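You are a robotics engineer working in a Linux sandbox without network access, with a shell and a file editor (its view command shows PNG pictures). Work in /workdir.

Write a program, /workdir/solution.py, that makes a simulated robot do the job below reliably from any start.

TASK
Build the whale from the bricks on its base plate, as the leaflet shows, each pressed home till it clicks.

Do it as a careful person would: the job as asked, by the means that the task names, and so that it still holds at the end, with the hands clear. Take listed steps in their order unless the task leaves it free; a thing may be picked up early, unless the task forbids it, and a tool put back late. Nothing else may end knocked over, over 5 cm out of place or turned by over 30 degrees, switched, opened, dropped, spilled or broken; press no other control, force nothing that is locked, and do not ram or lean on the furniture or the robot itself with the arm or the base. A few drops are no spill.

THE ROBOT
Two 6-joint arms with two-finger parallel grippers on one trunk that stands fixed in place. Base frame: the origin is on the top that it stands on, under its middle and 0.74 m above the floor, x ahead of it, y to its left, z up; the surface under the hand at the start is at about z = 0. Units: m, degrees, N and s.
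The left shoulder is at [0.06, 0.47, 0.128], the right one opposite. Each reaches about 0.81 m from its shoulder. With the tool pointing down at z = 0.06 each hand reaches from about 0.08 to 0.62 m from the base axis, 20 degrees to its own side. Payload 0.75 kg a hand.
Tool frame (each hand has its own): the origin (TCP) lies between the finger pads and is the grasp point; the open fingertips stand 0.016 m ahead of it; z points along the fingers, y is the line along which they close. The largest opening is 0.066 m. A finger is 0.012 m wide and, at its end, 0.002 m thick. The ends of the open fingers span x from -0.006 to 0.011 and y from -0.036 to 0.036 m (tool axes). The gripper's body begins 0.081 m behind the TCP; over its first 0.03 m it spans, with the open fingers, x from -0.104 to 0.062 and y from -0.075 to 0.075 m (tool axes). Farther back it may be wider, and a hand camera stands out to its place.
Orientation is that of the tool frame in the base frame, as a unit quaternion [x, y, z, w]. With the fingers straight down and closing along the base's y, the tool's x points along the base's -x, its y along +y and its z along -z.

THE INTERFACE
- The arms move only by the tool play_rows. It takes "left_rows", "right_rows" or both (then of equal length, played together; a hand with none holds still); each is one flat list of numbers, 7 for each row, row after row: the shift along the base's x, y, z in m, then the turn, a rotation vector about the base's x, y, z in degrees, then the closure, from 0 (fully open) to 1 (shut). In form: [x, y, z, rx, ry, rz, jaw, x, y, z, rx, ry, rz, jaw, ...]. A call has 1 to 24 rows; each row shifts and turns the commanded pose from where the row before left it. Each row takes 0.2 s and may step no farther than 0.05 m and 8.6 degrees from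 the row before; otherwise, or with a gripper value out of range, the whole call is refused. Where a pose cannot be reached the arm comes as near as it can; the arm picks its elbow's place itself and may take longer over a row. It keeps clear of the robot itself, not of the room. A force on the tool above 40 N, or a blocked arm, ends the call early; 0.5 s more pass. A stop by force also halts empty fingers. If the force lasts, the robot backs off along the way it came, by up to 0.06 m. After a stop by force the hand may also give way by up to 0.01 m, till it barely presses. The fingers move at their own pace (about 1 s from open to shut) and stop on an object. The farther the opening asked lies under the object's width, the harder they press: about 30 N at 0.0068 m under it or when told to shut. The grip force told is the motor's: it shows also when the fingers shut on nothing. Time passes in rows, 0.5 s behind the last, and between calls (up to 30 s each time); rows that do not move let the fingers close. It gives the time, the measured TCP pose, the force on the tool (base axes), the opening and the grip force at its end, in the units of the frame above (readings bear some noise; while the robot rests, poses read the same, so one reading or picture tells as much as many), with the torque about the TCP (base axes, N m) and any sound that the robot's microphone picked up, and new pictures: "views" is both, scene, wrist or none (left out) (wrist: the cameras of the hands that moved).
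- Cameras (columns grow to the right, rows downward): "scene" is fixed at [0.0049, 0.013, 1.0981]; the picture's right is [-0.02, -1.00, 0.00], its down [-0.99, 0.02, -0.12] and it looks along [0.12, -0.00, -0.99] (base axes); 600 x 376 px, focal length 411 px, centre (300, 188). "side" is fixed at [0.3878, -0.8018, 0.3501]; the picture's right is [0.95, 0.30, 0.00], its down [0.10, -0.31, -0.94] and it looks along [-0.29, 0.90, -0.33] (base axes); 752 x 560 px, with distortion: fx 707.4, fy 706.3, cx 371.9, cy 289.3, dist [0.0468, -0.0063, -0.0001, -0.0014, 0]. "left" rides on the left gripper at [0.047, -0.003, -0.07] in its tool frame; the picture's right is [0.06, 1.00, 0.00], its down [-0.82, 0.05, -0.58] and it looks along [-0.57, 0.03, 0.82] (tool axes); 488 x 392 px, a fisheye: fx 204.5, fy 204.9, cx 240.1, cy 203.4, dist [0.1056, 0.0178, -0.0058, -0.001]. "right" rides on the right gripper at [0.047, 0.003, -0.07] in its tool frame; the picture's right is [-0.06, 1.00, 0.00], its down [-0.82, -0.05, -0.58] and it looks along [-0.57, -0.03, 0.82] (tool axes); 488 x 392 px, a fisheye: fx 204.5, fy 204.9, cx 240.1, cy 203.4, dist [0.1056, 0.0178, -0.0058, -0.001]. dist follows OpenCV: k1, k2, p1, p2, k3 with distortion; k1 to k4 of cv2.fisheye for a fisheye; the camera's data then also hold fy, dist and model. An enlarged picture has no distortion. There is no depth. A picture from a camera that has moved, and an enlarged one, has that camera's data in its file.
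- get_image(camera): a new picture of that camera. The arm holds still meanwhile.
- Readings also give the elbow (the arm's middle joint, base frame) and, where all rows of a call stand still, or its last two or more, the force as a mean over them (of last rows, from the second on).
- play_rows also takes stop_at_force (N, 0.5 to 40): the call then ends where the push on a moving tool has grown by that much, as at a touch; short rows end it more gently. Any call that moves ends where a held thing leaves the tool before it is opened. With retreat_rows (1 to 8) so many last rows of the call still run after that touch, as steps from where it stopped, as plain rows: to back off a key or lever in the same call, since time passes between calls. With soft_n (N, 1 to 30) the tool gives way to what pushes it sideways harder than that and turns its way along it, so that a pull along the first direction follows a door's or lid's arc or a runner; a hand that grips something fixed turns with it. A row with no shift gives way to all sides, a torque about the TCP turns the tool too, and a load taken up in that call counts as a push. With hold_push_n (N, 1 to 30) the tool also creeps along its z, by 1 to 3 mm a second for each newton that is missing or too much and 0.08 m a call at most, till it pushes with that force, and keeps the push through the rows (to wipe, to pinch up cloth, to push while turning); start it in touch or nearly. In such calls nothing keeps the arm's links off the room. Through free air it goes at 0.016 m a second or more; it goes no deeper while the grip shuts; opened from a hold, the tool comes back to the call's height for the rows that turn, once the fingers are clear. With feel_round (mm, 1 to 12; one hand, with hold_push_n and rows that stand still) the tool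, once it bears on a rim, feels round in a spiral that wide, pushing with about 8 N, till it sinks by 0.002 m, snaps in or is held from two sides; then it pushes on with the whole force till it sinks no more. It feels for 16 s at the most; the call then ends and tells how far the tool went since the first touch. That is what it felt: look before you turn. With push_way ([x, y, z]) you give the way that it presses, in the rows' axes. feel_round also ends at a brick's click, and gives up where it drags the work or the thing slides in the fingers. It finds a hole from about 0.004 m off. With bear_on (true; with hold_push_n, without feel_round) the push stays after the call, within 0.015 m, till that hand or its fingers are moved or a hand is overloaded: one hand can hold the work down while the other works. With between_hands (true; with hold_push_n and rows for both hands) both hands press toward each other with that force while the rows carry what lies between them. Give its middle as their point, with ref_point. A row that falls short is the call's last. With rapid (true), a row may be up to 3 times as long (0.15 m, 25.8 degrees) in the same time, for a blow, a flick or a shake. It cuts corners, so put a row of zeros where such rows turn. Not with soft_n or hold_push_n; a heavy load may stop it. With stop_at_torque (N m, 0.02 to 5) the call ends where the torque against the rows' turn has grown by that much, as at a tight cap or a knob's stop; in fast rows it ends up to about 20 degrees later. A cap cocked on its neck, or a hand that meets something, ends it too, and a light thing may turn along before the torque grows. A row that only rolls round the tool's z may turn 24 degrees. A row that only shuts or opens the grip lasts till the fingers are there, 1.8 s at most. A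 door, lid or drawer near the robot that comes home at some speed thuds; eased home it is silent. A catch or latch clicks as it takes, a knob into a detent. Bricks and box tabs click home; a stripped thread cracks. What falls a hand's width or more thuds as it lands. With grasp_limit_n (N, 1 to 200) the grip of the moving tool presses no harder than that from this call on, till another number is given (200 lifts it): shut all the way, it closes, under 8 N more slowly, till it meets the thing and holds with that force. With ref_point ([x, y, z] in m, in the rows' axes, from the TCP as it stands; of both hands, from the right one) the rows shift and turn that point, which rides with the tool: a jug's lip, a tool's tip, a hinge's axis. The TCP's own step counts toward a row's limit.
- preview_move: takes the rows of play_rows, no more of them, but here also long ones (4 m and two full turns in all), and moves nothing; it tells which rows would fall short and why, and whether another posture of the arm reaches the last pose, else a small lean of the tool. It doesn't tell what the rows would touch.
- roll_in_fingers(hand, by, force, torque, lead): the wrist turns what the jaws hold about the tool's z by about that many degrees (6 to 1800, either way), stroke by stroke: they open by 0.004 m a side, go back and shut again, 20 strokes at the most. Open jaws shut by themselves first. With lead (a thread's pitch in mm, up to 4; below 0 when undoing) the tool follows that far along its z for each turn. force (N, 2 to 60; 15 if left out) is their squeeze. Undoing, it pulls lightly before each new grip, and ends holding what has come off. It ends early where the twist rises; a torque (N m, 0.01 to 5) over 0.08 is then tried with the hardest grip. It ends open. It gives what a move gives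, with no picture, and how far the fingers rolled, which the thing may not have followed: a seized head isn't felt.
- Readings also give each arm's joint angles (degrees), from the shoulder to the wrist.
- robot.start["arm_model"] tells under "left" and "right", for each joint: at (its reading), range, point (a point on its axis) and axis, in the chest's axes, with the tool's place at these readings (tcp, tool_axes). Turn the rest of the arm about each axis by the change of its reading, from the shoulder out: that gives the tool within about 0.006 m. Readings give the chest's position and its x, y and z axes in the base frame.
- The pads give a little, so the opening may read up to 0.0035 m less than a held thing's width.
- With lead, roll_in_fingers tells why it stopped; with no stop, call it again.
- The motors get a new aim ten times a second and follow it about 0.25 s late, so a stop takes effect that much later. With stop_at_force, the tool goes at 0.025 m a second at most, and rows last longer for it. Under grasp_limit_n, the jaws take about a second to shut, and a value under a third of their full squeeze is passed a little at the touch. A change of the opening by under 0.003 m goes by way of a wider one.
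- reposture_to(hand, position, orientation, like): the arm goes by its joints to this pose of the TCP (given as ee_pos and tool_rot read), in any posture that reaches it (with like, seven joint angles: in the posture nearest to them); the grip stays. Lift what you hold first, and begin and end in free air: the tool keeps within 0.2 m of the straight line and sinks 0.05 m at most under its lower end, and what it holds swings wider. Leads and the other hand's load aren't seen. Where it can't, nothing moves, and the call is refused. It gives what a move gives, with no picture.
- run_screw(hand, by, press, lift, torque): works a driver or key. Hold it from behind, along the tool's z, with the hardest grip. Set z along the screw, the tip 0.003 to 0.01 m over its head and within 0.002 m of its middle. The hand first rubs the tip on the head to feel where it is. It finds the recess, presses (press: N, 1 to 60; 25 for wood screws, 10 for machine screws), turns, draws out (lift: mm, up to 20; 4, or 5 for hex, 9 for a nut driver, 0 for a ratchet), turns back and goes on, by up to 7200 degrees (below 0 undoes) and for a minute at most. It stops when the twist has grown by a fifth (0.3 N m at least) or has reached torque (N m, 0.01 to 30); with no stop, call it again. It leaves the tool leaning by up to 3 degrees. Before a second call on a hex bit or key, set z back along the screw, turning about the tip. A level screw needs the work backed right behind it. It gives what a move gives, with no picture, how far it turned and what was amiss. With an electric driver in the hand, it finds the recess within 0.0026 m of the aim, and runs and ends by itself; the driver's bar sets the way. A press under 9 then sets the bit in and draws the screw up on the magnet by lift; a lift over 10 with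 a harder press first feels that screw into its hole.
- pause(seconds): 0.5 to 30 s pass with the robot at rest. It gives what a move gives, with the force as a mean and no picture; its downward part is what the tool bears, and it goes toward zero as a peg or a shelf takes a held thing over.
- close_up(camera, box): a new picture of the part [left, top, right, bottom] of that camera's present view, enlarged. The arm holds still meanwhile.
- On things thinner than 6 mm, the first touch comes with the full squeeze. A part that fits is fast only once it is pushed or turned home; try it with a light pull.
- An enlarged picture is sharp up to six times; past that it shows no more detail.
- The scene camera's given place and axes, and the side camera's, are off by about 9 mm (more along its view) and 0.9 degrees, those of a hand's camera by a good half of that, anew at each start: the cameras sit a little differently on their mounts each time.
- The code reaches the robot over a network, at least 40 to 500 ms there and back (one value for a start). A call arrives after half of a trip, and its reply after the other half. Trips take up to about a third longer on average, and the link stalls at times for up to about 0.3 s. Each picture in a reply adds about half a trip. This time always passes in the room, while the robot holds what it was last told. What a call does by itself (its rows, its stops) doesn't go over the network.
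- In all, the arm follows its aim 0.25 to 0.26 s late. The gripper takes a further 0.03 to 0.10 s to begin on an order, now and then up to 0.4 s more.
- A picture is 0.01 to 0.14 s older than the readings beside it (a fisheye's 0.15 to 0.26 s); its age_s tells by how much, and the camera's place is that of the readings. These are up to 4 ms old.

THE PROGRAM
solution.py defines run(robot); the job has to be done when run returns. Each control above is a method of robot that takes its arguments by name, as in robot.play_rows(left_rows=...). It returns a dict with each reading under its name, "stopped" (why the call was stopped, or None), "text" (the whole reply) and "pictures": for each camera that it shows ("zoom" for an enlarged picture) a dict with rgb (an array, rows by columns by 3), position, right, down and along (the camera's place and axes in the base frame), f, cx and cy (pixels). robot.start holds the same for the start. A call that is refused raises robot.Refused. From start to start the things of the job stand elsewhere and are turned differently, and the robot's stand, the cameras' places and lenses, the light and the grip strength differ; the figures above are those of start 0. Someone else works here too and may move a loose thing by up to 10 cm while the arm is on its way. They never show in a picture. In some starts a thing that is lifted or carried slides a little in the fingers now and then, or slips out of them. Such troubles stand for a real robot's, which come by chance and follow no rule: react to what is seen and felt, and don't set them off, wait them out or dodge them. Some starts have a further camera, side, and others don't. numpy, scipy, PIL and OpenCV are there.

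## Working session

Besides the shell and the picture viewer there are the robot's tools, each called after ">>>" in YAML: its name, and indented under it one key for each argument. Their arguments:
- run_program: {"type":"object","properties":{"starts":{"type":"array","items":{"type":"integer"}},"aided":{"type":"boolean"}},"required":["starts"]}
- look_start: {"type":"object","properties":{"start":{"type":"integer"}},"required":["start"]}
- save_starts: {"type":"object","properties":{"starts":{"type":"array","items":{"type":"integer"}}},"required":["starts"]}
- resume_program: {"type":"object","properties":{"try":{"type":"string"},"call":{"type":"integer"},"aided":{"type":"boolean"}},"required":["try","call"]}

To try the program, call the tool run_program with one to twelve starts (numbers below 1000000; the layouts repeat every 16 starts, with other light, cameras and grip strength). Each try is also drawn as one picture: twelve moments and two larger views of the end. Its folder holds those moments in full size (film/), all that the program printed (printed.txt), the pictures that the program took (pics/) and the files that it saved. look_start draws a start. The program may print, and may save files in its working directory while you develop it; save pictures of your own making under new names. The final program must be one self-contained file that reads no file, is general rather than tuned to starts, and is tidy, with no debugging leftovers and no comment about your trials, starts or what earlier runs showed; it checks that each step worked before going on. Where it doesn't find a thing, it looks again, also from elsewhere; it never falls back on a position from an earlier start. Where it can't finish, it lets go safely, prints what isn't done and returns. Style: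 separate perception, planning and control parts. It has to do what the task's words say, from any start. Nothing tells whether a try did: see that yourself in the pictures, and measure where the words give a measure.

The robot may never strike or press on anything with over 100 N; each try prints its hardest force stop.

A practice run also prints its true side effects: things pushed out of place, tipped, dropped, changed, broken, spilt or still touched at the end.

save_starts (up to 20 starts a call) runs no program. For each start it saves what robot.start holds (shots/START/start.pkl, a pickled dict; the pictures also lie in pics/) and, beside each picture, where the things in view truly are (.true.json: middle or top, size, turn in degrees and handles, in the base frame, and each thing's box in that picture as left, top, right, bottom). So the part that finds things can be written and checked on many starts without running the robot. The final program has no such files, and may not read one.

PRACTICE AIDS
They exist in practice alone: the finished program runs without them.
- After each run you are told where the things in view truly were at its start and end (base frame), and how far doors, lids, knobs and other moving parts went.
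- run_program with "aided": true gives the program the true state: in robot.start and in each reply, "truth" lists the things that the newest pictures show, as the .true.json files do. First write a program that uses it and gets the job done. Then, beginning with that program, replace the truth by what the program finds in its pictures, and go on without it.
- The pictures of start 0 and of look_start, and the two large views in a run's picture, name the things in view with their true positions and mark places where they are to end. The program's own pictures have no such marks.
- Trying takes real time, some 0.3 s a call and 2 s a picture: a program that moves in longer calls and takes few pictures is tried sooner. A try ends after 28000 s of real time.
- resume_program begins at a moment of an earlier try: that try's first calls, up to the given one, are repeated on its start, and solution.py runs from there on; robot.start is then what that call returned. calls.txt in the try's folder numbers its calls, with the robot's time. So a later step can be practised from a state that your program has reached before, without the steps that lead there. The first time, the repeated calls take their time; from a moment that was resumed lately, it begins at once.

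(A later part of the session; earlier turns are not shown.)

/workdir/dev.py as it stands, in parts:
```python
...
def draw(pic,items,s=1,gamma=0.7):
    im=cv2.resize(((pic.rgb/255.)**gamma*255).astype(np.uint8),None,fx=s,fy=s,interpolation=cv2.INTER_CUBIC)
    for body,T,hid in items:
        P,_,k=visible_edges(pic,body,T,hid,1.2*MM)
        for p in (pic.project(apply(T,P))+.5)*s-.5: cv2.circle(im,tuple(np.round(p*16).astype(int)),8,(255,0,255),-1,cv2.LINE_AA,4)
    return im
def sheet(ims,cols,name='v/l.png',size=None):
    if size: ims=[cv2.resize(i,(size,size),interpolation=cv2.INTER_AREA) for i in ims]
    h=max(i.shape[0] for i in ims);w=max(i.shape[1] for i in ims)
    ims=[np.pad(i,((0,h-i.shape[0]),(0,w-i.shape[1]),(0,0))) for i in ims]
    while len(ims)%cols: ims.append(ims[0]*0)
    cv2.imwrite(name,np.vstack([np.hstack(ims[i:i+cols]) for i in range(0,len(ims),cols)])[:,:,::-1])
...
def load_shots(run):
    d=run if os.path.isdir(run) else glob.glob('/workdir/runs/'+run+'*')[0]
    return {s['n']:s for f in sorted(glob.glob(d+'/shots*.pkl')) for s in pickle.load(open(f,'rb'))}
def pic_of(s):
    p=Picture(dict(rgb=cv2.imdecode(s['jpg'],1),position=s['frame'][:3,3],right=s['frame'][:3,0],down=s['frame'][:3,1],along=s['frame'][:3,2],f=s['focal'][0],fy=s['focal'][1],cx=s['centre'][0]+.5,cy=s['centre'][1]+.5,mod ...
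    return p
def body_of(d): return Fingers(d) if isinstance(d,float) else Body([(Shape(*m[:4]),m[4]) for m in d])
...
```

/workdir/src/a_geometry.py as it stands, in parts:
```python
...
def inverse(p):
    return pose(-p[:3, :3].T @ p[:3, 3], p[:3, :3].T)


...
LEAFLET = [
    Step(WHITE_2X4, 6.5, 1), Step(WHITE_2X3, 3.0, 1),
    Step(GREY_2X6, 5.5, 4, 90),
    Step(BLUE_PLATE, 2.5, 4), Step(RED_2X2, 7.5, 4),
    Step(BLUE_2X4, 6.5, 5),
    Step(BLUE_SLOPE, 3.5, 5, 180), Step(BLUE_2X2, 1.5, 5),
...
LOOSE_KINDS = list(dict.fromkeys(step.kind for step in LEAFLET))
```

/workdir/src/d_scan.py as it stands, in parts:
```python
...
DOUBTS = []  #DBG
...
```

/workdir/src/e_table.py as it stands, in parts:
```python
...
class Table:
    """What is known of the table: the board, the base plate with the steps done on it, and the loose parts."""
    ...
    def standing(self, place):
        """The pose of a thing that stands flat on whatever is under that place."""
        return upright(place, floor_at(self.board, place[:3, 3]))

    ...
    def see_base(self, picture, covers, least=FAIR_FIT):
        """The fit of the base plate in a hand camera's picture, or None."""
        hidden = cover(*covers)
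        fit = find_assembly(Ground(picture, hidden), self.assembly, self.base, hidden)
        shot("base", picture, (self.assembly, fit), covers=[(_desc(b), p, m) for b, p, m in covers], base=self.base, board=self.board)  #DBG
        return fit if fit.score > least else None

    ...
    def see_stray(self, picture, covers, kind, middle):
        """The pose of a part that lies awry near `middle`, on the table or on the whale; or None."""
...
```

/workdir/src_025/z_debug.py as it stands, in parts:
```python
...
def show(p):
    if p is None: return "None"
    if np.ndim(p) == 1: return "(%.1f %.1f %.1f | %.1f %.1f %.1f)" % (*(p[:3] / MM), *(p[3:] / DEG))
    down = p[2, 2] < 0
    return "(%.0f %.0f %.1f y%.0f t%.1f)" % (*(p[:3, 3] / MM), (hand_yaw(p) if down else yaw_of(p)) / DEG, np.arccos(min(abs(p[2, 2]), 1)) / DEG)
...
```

```bash
cd /workdir && cat src/e_table.py src/z_debug.py; sed -n '/^def find_stray/,$p' src/d_scan.py
```

```text
# =============================================================================
# Perception: the map of the table
# =============================================================================

class Table:
    """What is known of the table: the board, the base plate with the steps done on it, and the loose parts."""

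    SAME_PLACE = 22 * MM

    def __init__(self):
        self.board = self.base = self.overview = None
        self.built, self.loose = [], []
        self.scene_shift = np.eye(4)

    @property
    def assembly(self):
        return Body([(BASE_PLATE.shape, np.eye(4))] + [(step.kind.shape, step.seat) for step in self.built])

    def standing(self, place):
        """The pose of a thing that stands flat on whatever is under that place."""
        return upright(place, floor_at(self.board, place[:3, 3]))

    def parts_near(self, point, distance):
        return [part for part in self.loose if part.distance(point) < distance]

    def candidates(self, kind):
        return sorted((part for part in self.loose if part.doubt(kind) < 0.7), key=lambda part: part.doubt(kind))

    def see_from_above(self, picture):
        """Take stock from the overhead picture."""
        picture.frame = self.scene_shift @ picture.frame
        board, score = find_board(picture)
        if score < FAIR_FIT:
            return
        self.board = upright(board, 0.0)
        fit = find_assembly(Ground(picture), self.assembly, self.base)
        covers = [(MAST, inverse(picture.frame), 6 * MM)]
        if fit.score > FAIR_FIT:
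            if self.base is None or not alike(picture.frame @ fit.pose, self.base, 10 * MM):
                self.base = self.standing(picture.frame @ fit.pose)
            covers.append((self.assembly, fit.pose, 3 * MM))
        hidden = cover(*covers)
        self.overview = Ground(picture, hidden)
        self._update(self.overview, find_parts(self.overview, self.board, hidden))
        shot("scene", picture, (self.assembly, fit), *[(p.kind.body, Fit(inverse(picture.frame) @ p.pose, p.score)) for p in self.loose if p.kind], board=self.board, built=len(self.built))  #DBG
        log("scene board %.2f %s base %.2f %s" % (score, show(self.board), fit.score, show(self.base)), self.loose)  #DBG

    def see_base(self, picture, covers, least=FAIR_FIT):
        """The fit of the base plate in a hand camera's picture, or None."""
        hidden = cover(*covers)
        fit = find_assembly(Ground(picture, hidden), self.assembly, self.base, hidden)
        shot("base", picture, (self.assembly, fit), covers=[(_desc(b), p, m) for b, p, m in covers], base=self.base, board=self.board)  #DBG
        return fit if fit.score > least else None

    def see_from_hand(self, picture, covers, middle, radius):
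        """Take stock of what a hand camera shows round `middle`. Returns the sightings, nearest first."""
        hidden = cover(*covers, (self.assembly, inverse(picture.frame) @ self.base, 4 * MM))
        ground = Ground(picture, hidden, [middle[:2] - radius - 0.06, middle[:2] + radius + 0.06])
        log("rim", show(difference(fit_rim(picture, self.board, hidden), self.board)))  #DBG
        self.board = fit_rim(picture, self.board, hidden)

        def wanted(point, whole):
            away = np.linalg.norm((point - middle)[:2])
            return away < (radius if whole or not self.parts_near(point, 45 * MM) else 45 * MM)

        sightings = find_parts(ground, self.board, hidden, wanted)
        sightings.sort(key=lambda part: part.distance(middle))
        self._update(ground, sightings)
        shot("scan", picture, *[(p.kind.body, Fit(inverse(picture.frame) @ p.pose, p.score)) for p in sightings if p.kind], covers=[(_desc(b), p, m) for b, p, m in covers], base=self.base, board=self.board, built=len(self.built), middle=middle, radius=radius)  #DBG
        log("scan", sightings)  #DBG
        return sightings

    def see_stray(self, picture, covers, kind, middle):
        """The pose of a part that lies awry near `middle`, on the table or on the whale; or None."""
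        back, whale = inverse(picture.frame), self.assembly
        covers = covers + [(part.kind.body, back @ part.pose, 3 * MM) for part in self.parts_near(middle, 0.2)
                           if part.score > Sighting.CLEAR]
        fit = fit_edges(picture, whale, back @ self.base, information_of(8 * MM, 3 * DEG), cover(*covers))
        base = fit.pose if fit.score > FAIR_FIT - 0.12 else back @ self.base
        built = [(Body(whale.members[1:]), base, 3 * MM)] if self.built else []
        area = [middle[:2] - 0.16, middle[:2] + 0.16]
        ground = Ground(picture, cover(*covers, *built), area)
        middles = [ground.middle(patch, floor_at(self.board, middle) + height)
                   for patch in ground.patches(ground.other) if patch.sum() * ground.CELL ** 2 < 0.009
                   and (colour_distance(ground.tints[patch][::7], kind.colour) < 3).mean() > 0.3
                   for height in np.array([8, 20]) * MM]
        middles = [point for point in middles if not behind(self.board, point)]
        if np.linalg.norm((middle - self.base[:3, 3])[:2]) < 0.1:
            studs = whale.studs()
            for x in np.arange(-60, 61, 20) * MM:
                tops = np.unique(studs[np.abs(studs[:, 0] - x) < PITCH, 2].round(4))[-2:]
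                middles += [apply(picture.frame @ base, (x, 0, top + STUD_H + kind.shape.height / 2)) for top in tops]
        fit = find_stray(Ground(picture, cover(*covers), area), kind, middles, covers, (whale, base))
        shot("stray", picture, (kind.body, fit), covers=[(_desc(b), p, m) for b, p, m in covers], base=self.base, board=self.board, built=len(self.built), middle=middle, kind=kind.name)  #DBG
        log("stray %.2f" % fit.score, show(picture.frame @ fit.pose), len(middles), STRAYS); del STRAYS[:], DOUBTS[:]  #DBG
        place = picture.frame @ fit.pose
        return place if fit.score > FAIR_FIT and not behind(self.board, place[:3, 3]) else None

    def correct_overview(self, error):
        """The overhead camera sits a little off its given place: shift all that it has shown and will show."""
        shift = pose(np.r_[error[:2], 0])
        self.board, self.scene_shift = shift @ self.board, shift @ self.scene_shift
        for part in self.loose:
            part.pose = shift @ part.pose

    def _update(self, ground, sightings):
        self.loose = [part for part in self.loose if not ground.shows_bare(part.pose[:3, 3] + (0, 0, PLATE_H))]
        for sighting in sightings:
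            same = self.parts_near(sighting.pose[:3, 3], self.SAME_PLACE if sighting.whole else 45 * MM)
            sure = [part.kind for part in same if part.inspected and part.score > Sighting.CLEAR]
            sighting.inspected = sighting.kind in sure
            if (sighting.whole or not same) and (ground.close or not sure):
                self.forget(*same)
                self.loose.append(sighting)

    def forget(self, *parts):
        self.loose = [part for part in self.loose if part not in parts]

    def note(self, kind, place):
        """A part of that kind has been put down there; with no kind, something unknown has been felt there."""
        self.loose.append(Sighting(place[:3, 3], np.zeros(3), {} if kind is None else {kind: (2.0, place)}))


import pickle
np.set_printoptions(linewidth=220, suppress=True, precision=2)
STATE = {"clock": 0, "shots": [], "log": [], "n": 0, "moves": [], "setbacks": 0, "most": 4, "until": 1500}
def log(*a): STATE["log"].append("%5.0f " % STATE["clock"] + " ".join(str(x) for x in a))
def show(p):
    if p is None: return "None"
    if np.ndim(p) == 1: return "(%.1f %.1f %.1f | %.1f %.1f %.1f)" % (*(p[:3] / MM), *(p[3:] / DEG))
    down = p[2, 2] < 0
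    return "(%.0f %.0f %.1f y%.0f t%.1f)" % (*(p[:3, 3] / MM), (hand_yaw(p) if down else yaw_of(p)) / DEG, np.arccos(min(abs(p[2, 2]), 1)) / DEG)
Sighting.__repr__ = lambda s: "%s%s %.2f %s" % ("" if s.whole else "~", s.kind.name if s.kind else "?", s.score, show(s.pose))
def _desc(b):
    if isinstance(b, Fingers): return b.gap * 2
    return [(s.columns, s.rows, s.height, s.form, p) for s, p in b.members]
def shot(tag, pic, *items, **extra):
    if getattr(pic, "shot", None) is None:
        pic.shot = dict(n=STATE["n"], tag=tag, jpg=cv2.imencode(".jpg", pic.rgb, [1, 93])[1], frame=pic.frame, focal=pic.focal, centre=pic.centre, model=pic.model, dist=pic.dist, items=[], extra=extra)
        STATE["shots"].append(pic.shot); STATE["n"] += 1
        log("  #%d %s" % (pic.shot["n"], tag))
    pic.shot["items"] += [(tag, _desc(b), f.pose, f.score) for b, f in items]
def save():
    open("log.txt", "w").write("\n".join(STATE["log"]) + "\n")
    pickle.dump(STATE["moves"], open("moves.pkl", "wb"))
    if STATE["shots"]:
        pickle.dump(STATE["shots"], open("shots%03d.pkl" % STATE["shots"][0]["n"], "wb")); STATE["shots"] = []
def find_stray(ground, kind, middles, covers, whale):
    """The fit of a part that has fallen and lies anyhow, with its middle near one of the given points.

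    `whale` is the body and pose of what is built: the part can't lie inside it, nor where it is to be seen.
    """
    picture, shape = ground.picture, kind.shape
    covered, hidden = cover(*covers), cover(*covers, (*whale, 1.0 * MM))
    core = 0.5 * (shape.corners + shape.corners.mean(0)) * (1, 1, 0) + (0, 0, shape.height / 2)

    def doubts(fit):
        patch = ground.silhouette(kind.body, picture.frame @ fit.pose) & ground.visible
        whole = len(visible_edges(picture, kind.body, fit.pose, None, 1.2 * MM)[0])
        if fit.count < max(0.55 * whole, 60) or not patch.any() or whale[0].contains(apply(inverse(whale[1]) @ fit.pose, core)).any():
            return 1.0
        under = cover((kind.body, fit.pose, -1.5 * MM))
        shown = fit_edges(picture, *whale, information_of(0.2 * MM, 0.1 * DEG),
                          lambda points: covered(points) | ~under(points), widths=(0.3,))
        off_colour = colour_distance(np.median(ground.tints[patch], 0), kind.colour)
        DOUBTS.append((round(fit.score, 2), round(shown.score, 2), shown.count, round(off_colour, 1)))  #DBG
        return (0.5 * max(0.7 - ground.other[patch].mean(), 0) + 0.1 * max(off_colour - 3, 0)
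                + max(shown.score - 0.35, 0) * min(shown.count / 60, 1.5))

    step, spread, best = min(12 * DEG, 4 * MM / shape.half[0]), information_of(8 * MM, 10 * DEG), Fit(np.eye(4))
    for tilts in ((0,), (20,), (40, 90), (65, 180)):
        starts = []
        for tilt, middle in itertools.product(np.array(tilts) * DEG, middles):
            yaws = np.arange(0, (2 * np.pi if 0 < tilt < np.pi else shape.symmetry) - 1e-3, step)
            for attitude in attitudes(shape, tilt):
                body = Body([(shape, attitude)])
                found = search_edges(picture, body, inverse(picture.frame) @ pose(middle), 0.7 * body.corners()[:, 2].max(),
                                     15 * MM, yaws, cell=1.1 * MM, keep=2)
                starts += [(score, place @ attitude) for score, place in found]
        for _, start in sorted(starts, key=lambda item: -item[0])[:30]:
            fit = fit_edges(picture, kind.body, start, spread, hidden, widths=(1.5, 1.0, 0.6, 0.3))
            if fit.score > best.score:
                fit.score -= doubts(fit)
                best = max(best, fit, key=lambda item: item.score)
        STRAYS.append((tilts, round(float(best.score), 2), best.count))  #DBG
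        if best.score > 0.55:
            break
    return best
DOUBTS = []  #DBG
STRAYS = []  #DBG
```

```bash
cd /workdir && sed -n 305,440p src/h_build.py
```

```text
        way = self.planner.freeing(part)
        if way is None:
            self.drop_caution()
            raise Setback("the fingers can't get round the %s" % part.kind.name)
        reach, grip, shift = way
        log("drag part", shift / MM)  #DBG
        place = self.table.standing(part.pose)
        arm = self.go_over(reach, place @ grip)
        arm.set_opening(Grasp.OPENINGS[0])
        place = self.close_in(arm, part.kind, place, grip)
        self.drag(arm, place @ grip, shift)
        self.drop_caution()
        return self.go_over(reach, pose(shift) @ place @ grip)

    # --- fetching a part -----------------------------------------------------

    def add(self, step):
        """Fetch the step's part, seat it and check it; after a setback, go on from where the part is."""
        if self.lost_at is not None and self.retrieve(step):
            return
        self.bring_base_into_reach()
        self.seat(self.fetch(step), step)

    def fetch(self, step):
        """Returns the arm that now holds the step's part; the other arm brings the part nearer if need be."""
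        for relays in range(4):
            arm, part, grasp, direct = self.find(step, self.RELAY_COST * 4 ** relays)
            self.take(arm, step.kind, upright(part.pose), grasp)
            self.lift(arm)
            if direct:
                return arm
            self.put_down(arm, step, self.planner.best_seater(step)[1])
        raise Setback("the %s can't be brought to its seat" % step.kind.name)

    def find(self, step, relay_cost):
        """Bring a hand over a part of the step's kind and make sure of it. Returns how to take it."""
        table, arm, seen, searches = self.table, None, [], 0
        for attempt in range(12):
            if not table.candidates(step.kind):
                arm, seen, searches = None, [], searches + 1
                if searches > 3:
                    break
                self.search(step.kind)
            planner, candidates = self.planner, table.candidates(step.kind)
            for part in candidates:
                if part in seen and part.inspected and part.distance(arm.tips[:3, 3]) < 0.06:
                    plan = planner.fetching(step, part, [arm.reach], relay_cost, self.wanted_room)
                    if plan is not None:
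                        log("plan", arm.side, "open", plan[1].opening, "centred", plan[1].plain, "direct", plan[2])  #DBG
                        return arm, part, plan[1], plan[2]
            part, plan = candidates[0], None
            if part.known and part.kind.shape.columns == step.kind.shape.columns:
                plan = planner.fetching(step, part, list(self.arms), relay_cost, self.wanted_room)
            if part in seen and part.known and part.kind is step.kind and (plan is None or attempt == 8):
                arm = self.drag_free(part)
            elif plan is None:
                arm = self.go_over(*planner.viewpoint(part.pose[:3, 3], list(self.arms)))
            else:
                arm = self.go_over(plan[0], table.standing(part.pose) @ plan[1].tips)
            table.forget(part)
            seen = [] if arm is None else self.scan(arm)
        raise Setback("no %s can be taken" % step.kind.name)

    def go_over(self, reach, tips, least=LOOSE_TOP + Planner.HOVER):
        """Bring the open hand of the arm with that reach above the pose, clear of the whale; returns the arm."""
        arm = self.arms.get(reach)
        if arm is not None:
            arm.set_opening(OPEN_WIDTH)
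            lift = Obstacles(assembly_boxes(self.table)).lift_over(apply(tips, arm.outline()), 8 * MM)
            self.travel(arm, raised(tips, max(lift + HEADROOM, least - tips[2, 3])))
        return arm

    def go_over_seat(self, step, least):
        _, reach, grip = self.planner.best_seater(step)
        return self.go_over(reach, self.table.base @ self.planner.seating(reach, step, grip)[1] @ grip, least)

    def views_of(self, point, step):
        """Look at that place from several sides in turn; yields the arm and its picture."""
        table = self.table
        if np.linalg.norm((point - table.base[:3, 3])[:2]) > 0.09:
            arm = self.go_over(*self.planner.viewpoint(point, list(self.arms)))
            if arm is not None:
                yield arm, arm.look()
            return
        arm = self.go_over_seat(step, step.seat[2, 3] + 50 * MM)
        picture = arm.look(surroundings(table.base, BASE_PLATE.shape, 30 * MM))
        fit = table.see_base(picture, arm.covers(2 * MM), FAIR_FIT - 0.12)
        if fit is not None:
            table.base = table.standing(picture.frame @ fit.pose)
            yield arm, picture
        for turn in (-35 * DEG, 35 * DEG):
            yield arm, self.view_base(arm, turn)

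    def find_fallen(self, step):
        """The pose of the step's part if it lies tipped over on the table or anyhow on the whale; else None."""
        table, kind = self.table, step.kind
        spots = [part.pose[:3, 3] for part in table.loose
                 if part.score < Sighting.CLEAR and colour_distance(part.tint, kind.colour) < 4]
        spots = sorted(spots + [table.base[:3, 3], self.lost_at], key=lambda spot: np.linalg.norm((spot - self.lost_at)[:2]))
        while spots:
            for arm, picture in self.views_of(spots[0], step):
                place = table.see_stray(picture, arm.covers(2 * MM), kind, spots[0])
                if place is not None:
                    return place
            spots = [spot for spot in spots if np.linalg.norm((spot - spots[0])[:2]) > 0.06]
        return None

    def retrieve(self, step):
        """Deal with a part that has gone astray: get it onto its seat (True), or else lay it down flat."""
        table, shape = self.table, step.kind.shape
        tried, self.left_at = self.left_at, None
        place = self.find_fallen(step) if tried is None else tried
        if place is None:
            self.lost_at = None
            return self.ear.clicked
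        table.forget(*table.parts_near(place[:3, 3], table.SAME_PLACE))
        aside, height = lie_of(shape, inverse(table.base @ step.seat) @ place)
        over = apply(place, shape.corners)[:, 2].max() + 25 * MM
        way = self.planner.rescuing(shape, place)
        lies_right = aside < (2.5 * MM if way is None else 1.0 * MM) or (aside < 2.5 * MM and height < self.ENTERED)
        if tried is None and lies_right and height < self.RESTING + 3 * MM:
            self.press_home(self.go_over_seat(step, over), step, table.base)
            return True
        if way is None:
            raise Setback("the fallen %s can't be taken" % step.kind.name)
        reach, grasp = way
        arm = self.go_over(reach, place @ grasp.tips, over)
        self.take(arm, step.kind, place, grasp, flat=False)
        on_base = (np.abs(apply(inverse(table.base), place[:3, 3])[:2]) < BASE_PLATE.shape.half).all()
        if on_base and not self.comes_free(arm):
            if aside > 4 * MM:
                raise Setback("what was taken for the %s is fixed to the whale" % step.kind.name)
            self.press_home(arm, step, self.press_on(arm, step, table.base, height))
            return True
        self.lift(arm)
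        if arm.held[2, 2] < -0.99 and self.planner.seating(reach, step, inverse(arm.held))[0] < Planner.MOST_STRAIN:
```

```bash
cd /workdir && for r in 028_start79 028_start65 028_start78 025_start62; do echo == $r; grep -E "stray" runs/$r/log.txt | cut -c1-170; done
```

```text
== 028_start79
  401 stray 0.79 (275 126 34.9 y81 t2.1) 16 [((0,), np.float64(0.7893508826704931), 95)]
  472   #65 stray
  472 stray 0.00 (240 365 140.0 y-131 t34.3) 0 [((0,), 0.0, 0), ((20,), 0.0, 0), ((40, 90), 0.0, 0), ((65, 180), 0.0, 0)]
  516   #69 stray
  516 stray 0.48 (334 300 22.2 y61 t76.8) 2 [((0,), np.float64(0.21385932177381317), 200), ((20,), np.float64(0.3186232766771562), 220), ((40, 90), np.float64(0.483638174
  529   #72 stray
  529 stray 0.48 (316 309 36.5 y59 t60.6) 2 [((0,), np.float64(0.2124630553866724), 247), ((20,), np.float64(0.31871556704153714), 233), ((40, 90), np.float64(0.457835348
  543   #75 stray
  543 stray 0.50 (317 309 35.7 y59 t59.9) 2 [((0,), np.float64(0.18943357179782916), 284), ((20,), np.float64(0.3319902354486415), 283), ((40, 90), np.float64(0.439738330
== 028_start65
  698 stray 0.70 (322 -48 61.6 y88 t0.3) 14 [((0,), np.float64(0.7030430822662649), 252)]
== 028_start78
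  380 stray 0.67 (380 -57 37.8 y95 t1.0) 15 [((0,), np.float64(0.6655526867419229), 424)]
== 025_start62
  539 stray 0.60 (386 -131 43.7 y-177 t11.1) 14 [((0,), np.float64(0.4479005489865702), 232), ((20,), np.float64(0.4479005489865702), 232), ((40, 90), np.float64(0.484741
```

```bash
cd /workdir && cat > t39.py <<'E'
from dev import *
import sys
ims=[]
KINDS={k.name:k for k in LOOSE_KINDS}
for a in sys.argv[1:]:
    run,*ns=a.split(':')
    S=load_shots(run)
    for n,s in S.items():
        if not any(i[0]=='stray' for i in s['items']) or (ns and str(n) not in ns): continue
        e=s['extra'];p=pic_of(s);tb=Table();tb.base=e['base'];tb.board=e['board']
        L=open('runs/%s/log.txt'%run).read().split('\n')
        i=[k for k,l in enumerate(L) if ' #%d '%n in l][0]
        built=int([l for l in L[:i] if '==== STEP' in l][-1].split()[3])
        tb.built=LEAFLET[:built];kind=LEAFLET[built].kind
        covers=[(body_of(b),T,m) for b,T,m in e['covers']]
        if 'middle' in e: mid=e['middle']
        else:
            f=tb.see_base(p,covers,.3);tb.base=tb.standing(p.frame@f.pose);mid=tb.base[:3,3]
        t0=time.process_time()
        D=[];_l=log
        def log(*a): D.append((' '.join(map(str,a)),list(DOUBTS)))
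        P=tb.see_stray(p,covers,kind,mid);print(run,n,kind.name,D[-1][0][:150],'\n    ',[tuple(float(x) for x in d) for d in D[-1][1]][-8:],'%.0fs'%(time.process_time()-t0))
        log=_l
        if P is None: ims.append(draw(p,[]));continue
        print('    in seat frame',show(inverse(tb.base@LEAFLET[built].seat)@P))
        ims.append(draw(p,[(kind.body,inverse(p.frame)@P,None)]))
sheet(ims,3,size=420)
E
export OMP_NUM_THREADS=1; python3 - <<'E'
from dev import *
for r in ('028_start79','028_start65','028_start78','025_start62'):
    S=load_shots(r); print(r,[(n,s['tag'],list(s['extra'])) for n,s in S.items() if any(i[0]=='stray' for i in s['items'])][:2])
E
python3 t39.py 028_start65 028_start78 025_start62 022_start39 024_start37 2>&1 | cut -c1-260
```

```text
028_start79 [(57, 'base', ['covers', 'base', 'board']), (65, 'stray', ['covers', 'base', 'board', 'built', 'middle', 'kind'])]
028_start65 [(111, 'base', ['covers', 'base', 'board'])]
028_start78 [(48, 'base', ['covers', 'base', 'board'])]
025_start62 [(71, 'base', ['covers', 'base', 'board'])]
Traceback (most recent call last):
  File "/workdir/t39.py", line 22, in <module>
    P=tb.see_stray(p,covers,kind,mid);print(run,n,kind.name,D[-1][0][:150],'\n    ',[tuple(float(x) for x in d) for d in D[-1][1]][-8:],'%.0fs'%(time.process_time()-t0))
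                                                            ~^^^^
IndexError: list index out of range
```

```bash
cd /workdir && sed -i 's/^from dev import \*/from dev import *\nimport dev/; s/D=\[\];_l=log/D=[];_l=dev.log/; s/def log(\*a): D.append((\(.*\)))$/dev.log=lambda *a: D.append((\1))/; s/^        log=_l/        dev.log=_l/' t39.py && export OMP_NUM_THREADS=1; (python3 t39.py 028_start79:57 028_start65 028_start78 025_start62 022_start39 024_start37 2>&1 | cut -c1-300)
```

```text
028_start79 57 red 2x2 plate stray 0.57 (266 61 36.7 y-8 t4.1) 16 [((0,), 0.57, 256)] 
     [(0.56, 0.08, 184.0, 1.2), (0.57, 0.08, 184.0, 1.2)] 2s
    in seat frame (2 1 3.1 y90 t4.1)
028_start65 111 blue sloped brick stray 0.69 (314 -145 62.6 y88 t2.4) 14 [((0,), 0.69, 65)] 
     [(0.68, 0.05, 186.0, 1.5), (0.68, 0.05, 186.0, 1.5), (0.68, 0.0, 0.0, 1.8), (0.69, 0.0, 0.0, 1.8)] 4s
    in seat frame (-96 5 3.4 y-0 t2.4)
028_start78 48 blue 2x4 plate stray 0.65 (380 -57 37.6 y95 t0.8) 15 [((0,), 0.65, 421)] 
     [(0.64, 0.08, 351.0, 0.8), (0.65, 0.08, 352.0, 0.8)] 4s
    in seat frame (-2 -0 4.0 y180 t0.8)
025_start62 71 red 2x2 plate stray 0.58 (386 -130 37.2 y-87 t2.1) 16 [((0,), 0.44, 257), ((20,), 0.58, 256)] 
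     [(0.43, 0.08, 189.0, 1.0), (0.43, 0.07, 186.0, 1.0), (0.44, 0.08, 168.0, 1.0), (0.44, 0.08, 168.0, 1.0), (0.58, 0.07, 177.0, 1.0)] 5s
    in seat frame (-1 -5 3.6 y-0 t2.1)
024_start37 16 white 2x4 brick stray 0.00 (96 -226 158.6 y-3 t36.0) 0 [((0,), 0.0, 0), ((20,), 0.0, 0), ((40, 90), 0.0, 0), ((65, 180), 0.0, 0)] 
     [] 0s
024_start37 17 white 2x4 brick stray 0.76 (402 -98 39.6 y-124 t1.9) 9 [((0,), 0.54, 483), ((20,), 0.55, 485), ((40, 90), 0.55, 485), ((65, 180), 0.76, 251)] 
     [(0.54, 0.06, 287.0, 0.6), (0.54, 0.06, 287.0, 0.6), (0.54, 0.06, 287.0, 0.6), (0.55, 0.06, 287.0, 0.6), (0.76, 0.06, 287.0, 0.6), (0.76, 0.06, 287.0, 0.6), (0.76, 0.06, 287.0, 0.6)] 24s
    in seat frame (-2 2 25.2 y-180 t1.9)
024_start37 58 grey 2x6 plate stray 0.53 (98 -166 11.2 y77 t64.6) 2 [((0,), 0.05, 647), ((20,), 0.05, 647), ((40, 90), 0.17, 548), ((65, 180), 0.53, 246)] 
     [(0.06, 0.0, 0.0, 2.9), (0.1, 0.0, 0.0, 2.9), (0.09, 0.0, 0.0, 2.9), (0.17, 0.0, 0.0, 1.3), (0.18, 0.0, 0.0, 2.1), (0.2, 0.0, 0.0, 0.9), (0.28, 0.0, 0.0, 4.4), (0.53, 0.0, 0.0, 2.7)] 14s
    in seat frame (218 206 -22.4 y-70 t64.6)
024_start37 59 grey 2x6 plate stray 0.00 (318 77 151.5 y-131 t35.5) 0 [((0,), 0.0, 0), ((20,), 0.0, 0), ((40, 90), 0.0, 0), ((65, 180), 0.0, 0)] 
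     [] 0s
024_start37 60 grey 2x6 plate stray 0.54 (395 -108 39.5 y-33 t16.6) 17 [((0,), 0.39, 649), ((20,), 0.39, 649), ((40, 90), 0.39, 649), ((65, 180), 0.54, 269)] 
     [(0.39, 0.09, 449.0, 0.4), (0.39, 0.09, 449.0, 0.4), (0.56, 0.0, 0.0, 3.6), (0.6, 0.43, 40.0, 3.6), (0.59, 0.0, 0.0, 3.6), (0.51, 0.09, 412.0, 0.4), (0.51, 0.09, 412.0, 0.4), (0.54, 0.09, 402.0, 0.4)] 63s
    in seat frame (0 -3 5.9 y-180 t16.6)
024_start37 62 grey 2x6 plate stray 0.41 (102 -164 -1.7 y93 t64.7) 2 [((0,), 0.02, 558), ((20,), 0.02, 558), ((40, 90), 0.15, 545), ((65, 180), 0.41, 427)] 
     [(0.11, 0.0, 0.0, 2.9), (0.09, 0.0, 0.0, 2.9), (0.16, 0.0, 0.0, 1.1), (0.2, 0.0, 0.0, 1.1), (0.17, 0.0, 0.0, 2.0), (0.2, 0.0, 0.0, 1.1), (0.35, 0.0, 0.0, 2.5), (0.5, 0.0, 0.0, 3.9)] 8s
024_start37 63 grey 2x6 plate stray 0.00 (318 76 149.3 y-131 t34.9) 0 [((0,), 0.0, 0), ((20,), 0.0, 0), ((40, 90), 0.0, 0), ((65, 180), 0.0, 0)] 
     [] 0s
024_start37 64 grey 2x6 plate stray 0.51 (394 -108 41.8 y-33 t15.8) 17 [((0,), 0.36, 648), ((20,), 0.36, 648), ((40, 90), 0.36, 648), ((65, 180), 0.51, 253)] 
     [(0.36, 0.07, 452.0, 0.4), (0.41, 0.6, 257.0, 8.5), (0.36, 0.07, 452.0, 0.4), (0.57, 0.0, 0.0, 3.6), (0.55, 0.0, 0.0, 3.6), (0.55, 0.0, 0.0, 3.6), (0.51, 0.07, 429.0, 0.4), (0.51, 0.07, 429.0, 0.4)] 55s
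    in seat frame (1 -2 8.2 y-180 t15.8)
024_start37 66 grey 2x6 plate stray 0.14 (101 -175 3.4 y92 t44.6) 2 [((0,), 0.03, 559), ((20,), 0.04, 666), ((40, 90), 0.14, 546), ((65, 180), 0.14, 546)] 
     [(0.17, 0.0, 0.0, 1.0), (0.16, 0.0, 0.0, 1.7), (0.16, 0.0, 0.0, 1.1), (0.27, 0.0, 0.0, 4.5), (0.15, 0.0, 0.0, 2.8), (0.18, 0.0, 0.0, 2.7), (0.19, 0.0, 0.0, 2.7), (0.19, 0.0, 0.0, 2.7)] 9s
024_start37 67 grey 2x6 plate stray 0.00 (315 76 147.3 y-131 t34.6) 0 [((0,), 0.0, 0), ((20,), 0.0, 0), ((40, 90), 0.0, 0), ((65, 180), 0.0, 0)] 
     [] 0s
024_start37 68 grey 2x6 plate stray 0.56 (394 -118 25.2 y-5 t64.4) 17 [((0,), 0.38, 652), ((20,), 0.38, 652), ((40, 90), 0.38, 652), ((65, 180), 0.56, 124)] 
     [(0.4, 0.26, 334.0, 4.5), (0.6, 0.23, 36.0, 4.2), (0.41, 0.55, 99.0, 8.1), (0.55, 0.0, 0.0, 3.6), (0.55, 0.0, 0.0, 3.6), (0.52, 0.09, 438.0, 0.4), (0.52, 0.09, 438.0, 0.4), (0.56, 0.14, 30.0, 0.5)] 66s
    in seat frame (-4 6 -8.4 y-152 t64.4)
024_start37 70 grey 2x6 plate stray 0.36 (100 -169 3.5 y103 t66.2) 2 [((0,), 0.02, 601), ((20,), 0.02, 601), ((40, 90), 0.18, 646), ((65, 180), 0.36, 456)] 
     [(0.11, 0.0, 0.0, 2.8), (0.07, 0.0, 0.0, 2.8), (0.18, 0.0, 0.0, 1.1), (0.19, 0.0, 0.0, 1.8), (0.23, 0.0, 0.0, 1.5), (0.18, 0.0, 0.0, 1.1), (0.26, 0.0, 0.0, 3.6), (0.36, 0.0, 0.0, 2.6)] 14s
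024_start37 71 grey 2x6 plate stray 0.00 (320 74 148.8 y-131 t34.6) 0 [((0,), 0.0, 0), ((20,), 0.0, 0), ((40, 90), 0.0, 0), ((65, 180), 0.0, 0)] 
     [] 0s
024_start37 72 grey 2x6 plate stray 0.53 (394 -109 42.5 y-33 t15.4) 17 [((0,), 0.35, 654), ((20,), 0.35, 654), ((40, 90), 0.37, 153), ((65, 180), 0.53, 291)] 
     [(0.35, 0.07, 456.0, 0.4), (0.65, 0.31, 38.0, 3.6), (0.37, 0.51, 122.0, 8.3), (0.36, 0.53, 124.0, 8.3), (0.56, 0.0, 0.0, 3.6), (0.56, 0.0, 0.0, 3.6), (0.37, 0.12, 88.0, 0.7), (0.53, 0.07, 445.0, 0.4)] 93s
    in seat frame (1 -2 8.9 y-180 t15.4)
024_start37 74 grey 2x6 plate stray 0.36 (100 -171 6.7 y103 t64.4) 2 [((0,), 0.03, 559), ((20,), 0.03, 559), ((40, 90), 0.15, 539), ((65, 180), 0.36, 455)] 
     [(0.08, 0.0, 0.0, 2.9), (0.09, 0.0, 0.0, 2.8), (0.08, 0.0, 0.0, 2.8), (0.16, 0.0, 0.0, 1.0), (0.17, 0.0, 0.0, 1.8), (0.16, 0.0, 0.0, 1.2), (0.22, 0.0, 0.0, 1.2), (0.36, 0.0, 0.0, 2.3)] 15s
024_start37 75 grey 2x6 plate stray 0.00 (316 75 147.1 y-132 t34.9) 0 [((0,), 0.0, 0), ((20,), 0.0, 0), ((40, 90), 0.0, 0), ((65, 180), 0.0, 0)] 
     [] 0s
024_start37 76 grey 2x6 plate stray 0.49 (394 -109 41.5 y-33 t15.7) 17 [((0,), 0.35, 643), ((20,), 0.35, 641), ((40, 90), 0.35, 641), ((65, 180), 0.49, 248)] 
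     [(0.47, 0.29, 39.0, 5.6), (0.56, 0.0, 0.0, 3.6), (0.36, 0.56, 141.0, 8.3), (0.6, 0.0, 0.0, 3.6), (0.6, 0.0, 0.0, 3.6), (0.41, 0.07, 57.0, 0.5), (0.49, 0.08, 424.0, 0.4), (0.49, 0.08, 424.0, 0.4)] 74s
    in seat frame (1 -2 7.9 y-180 t15.7)
```

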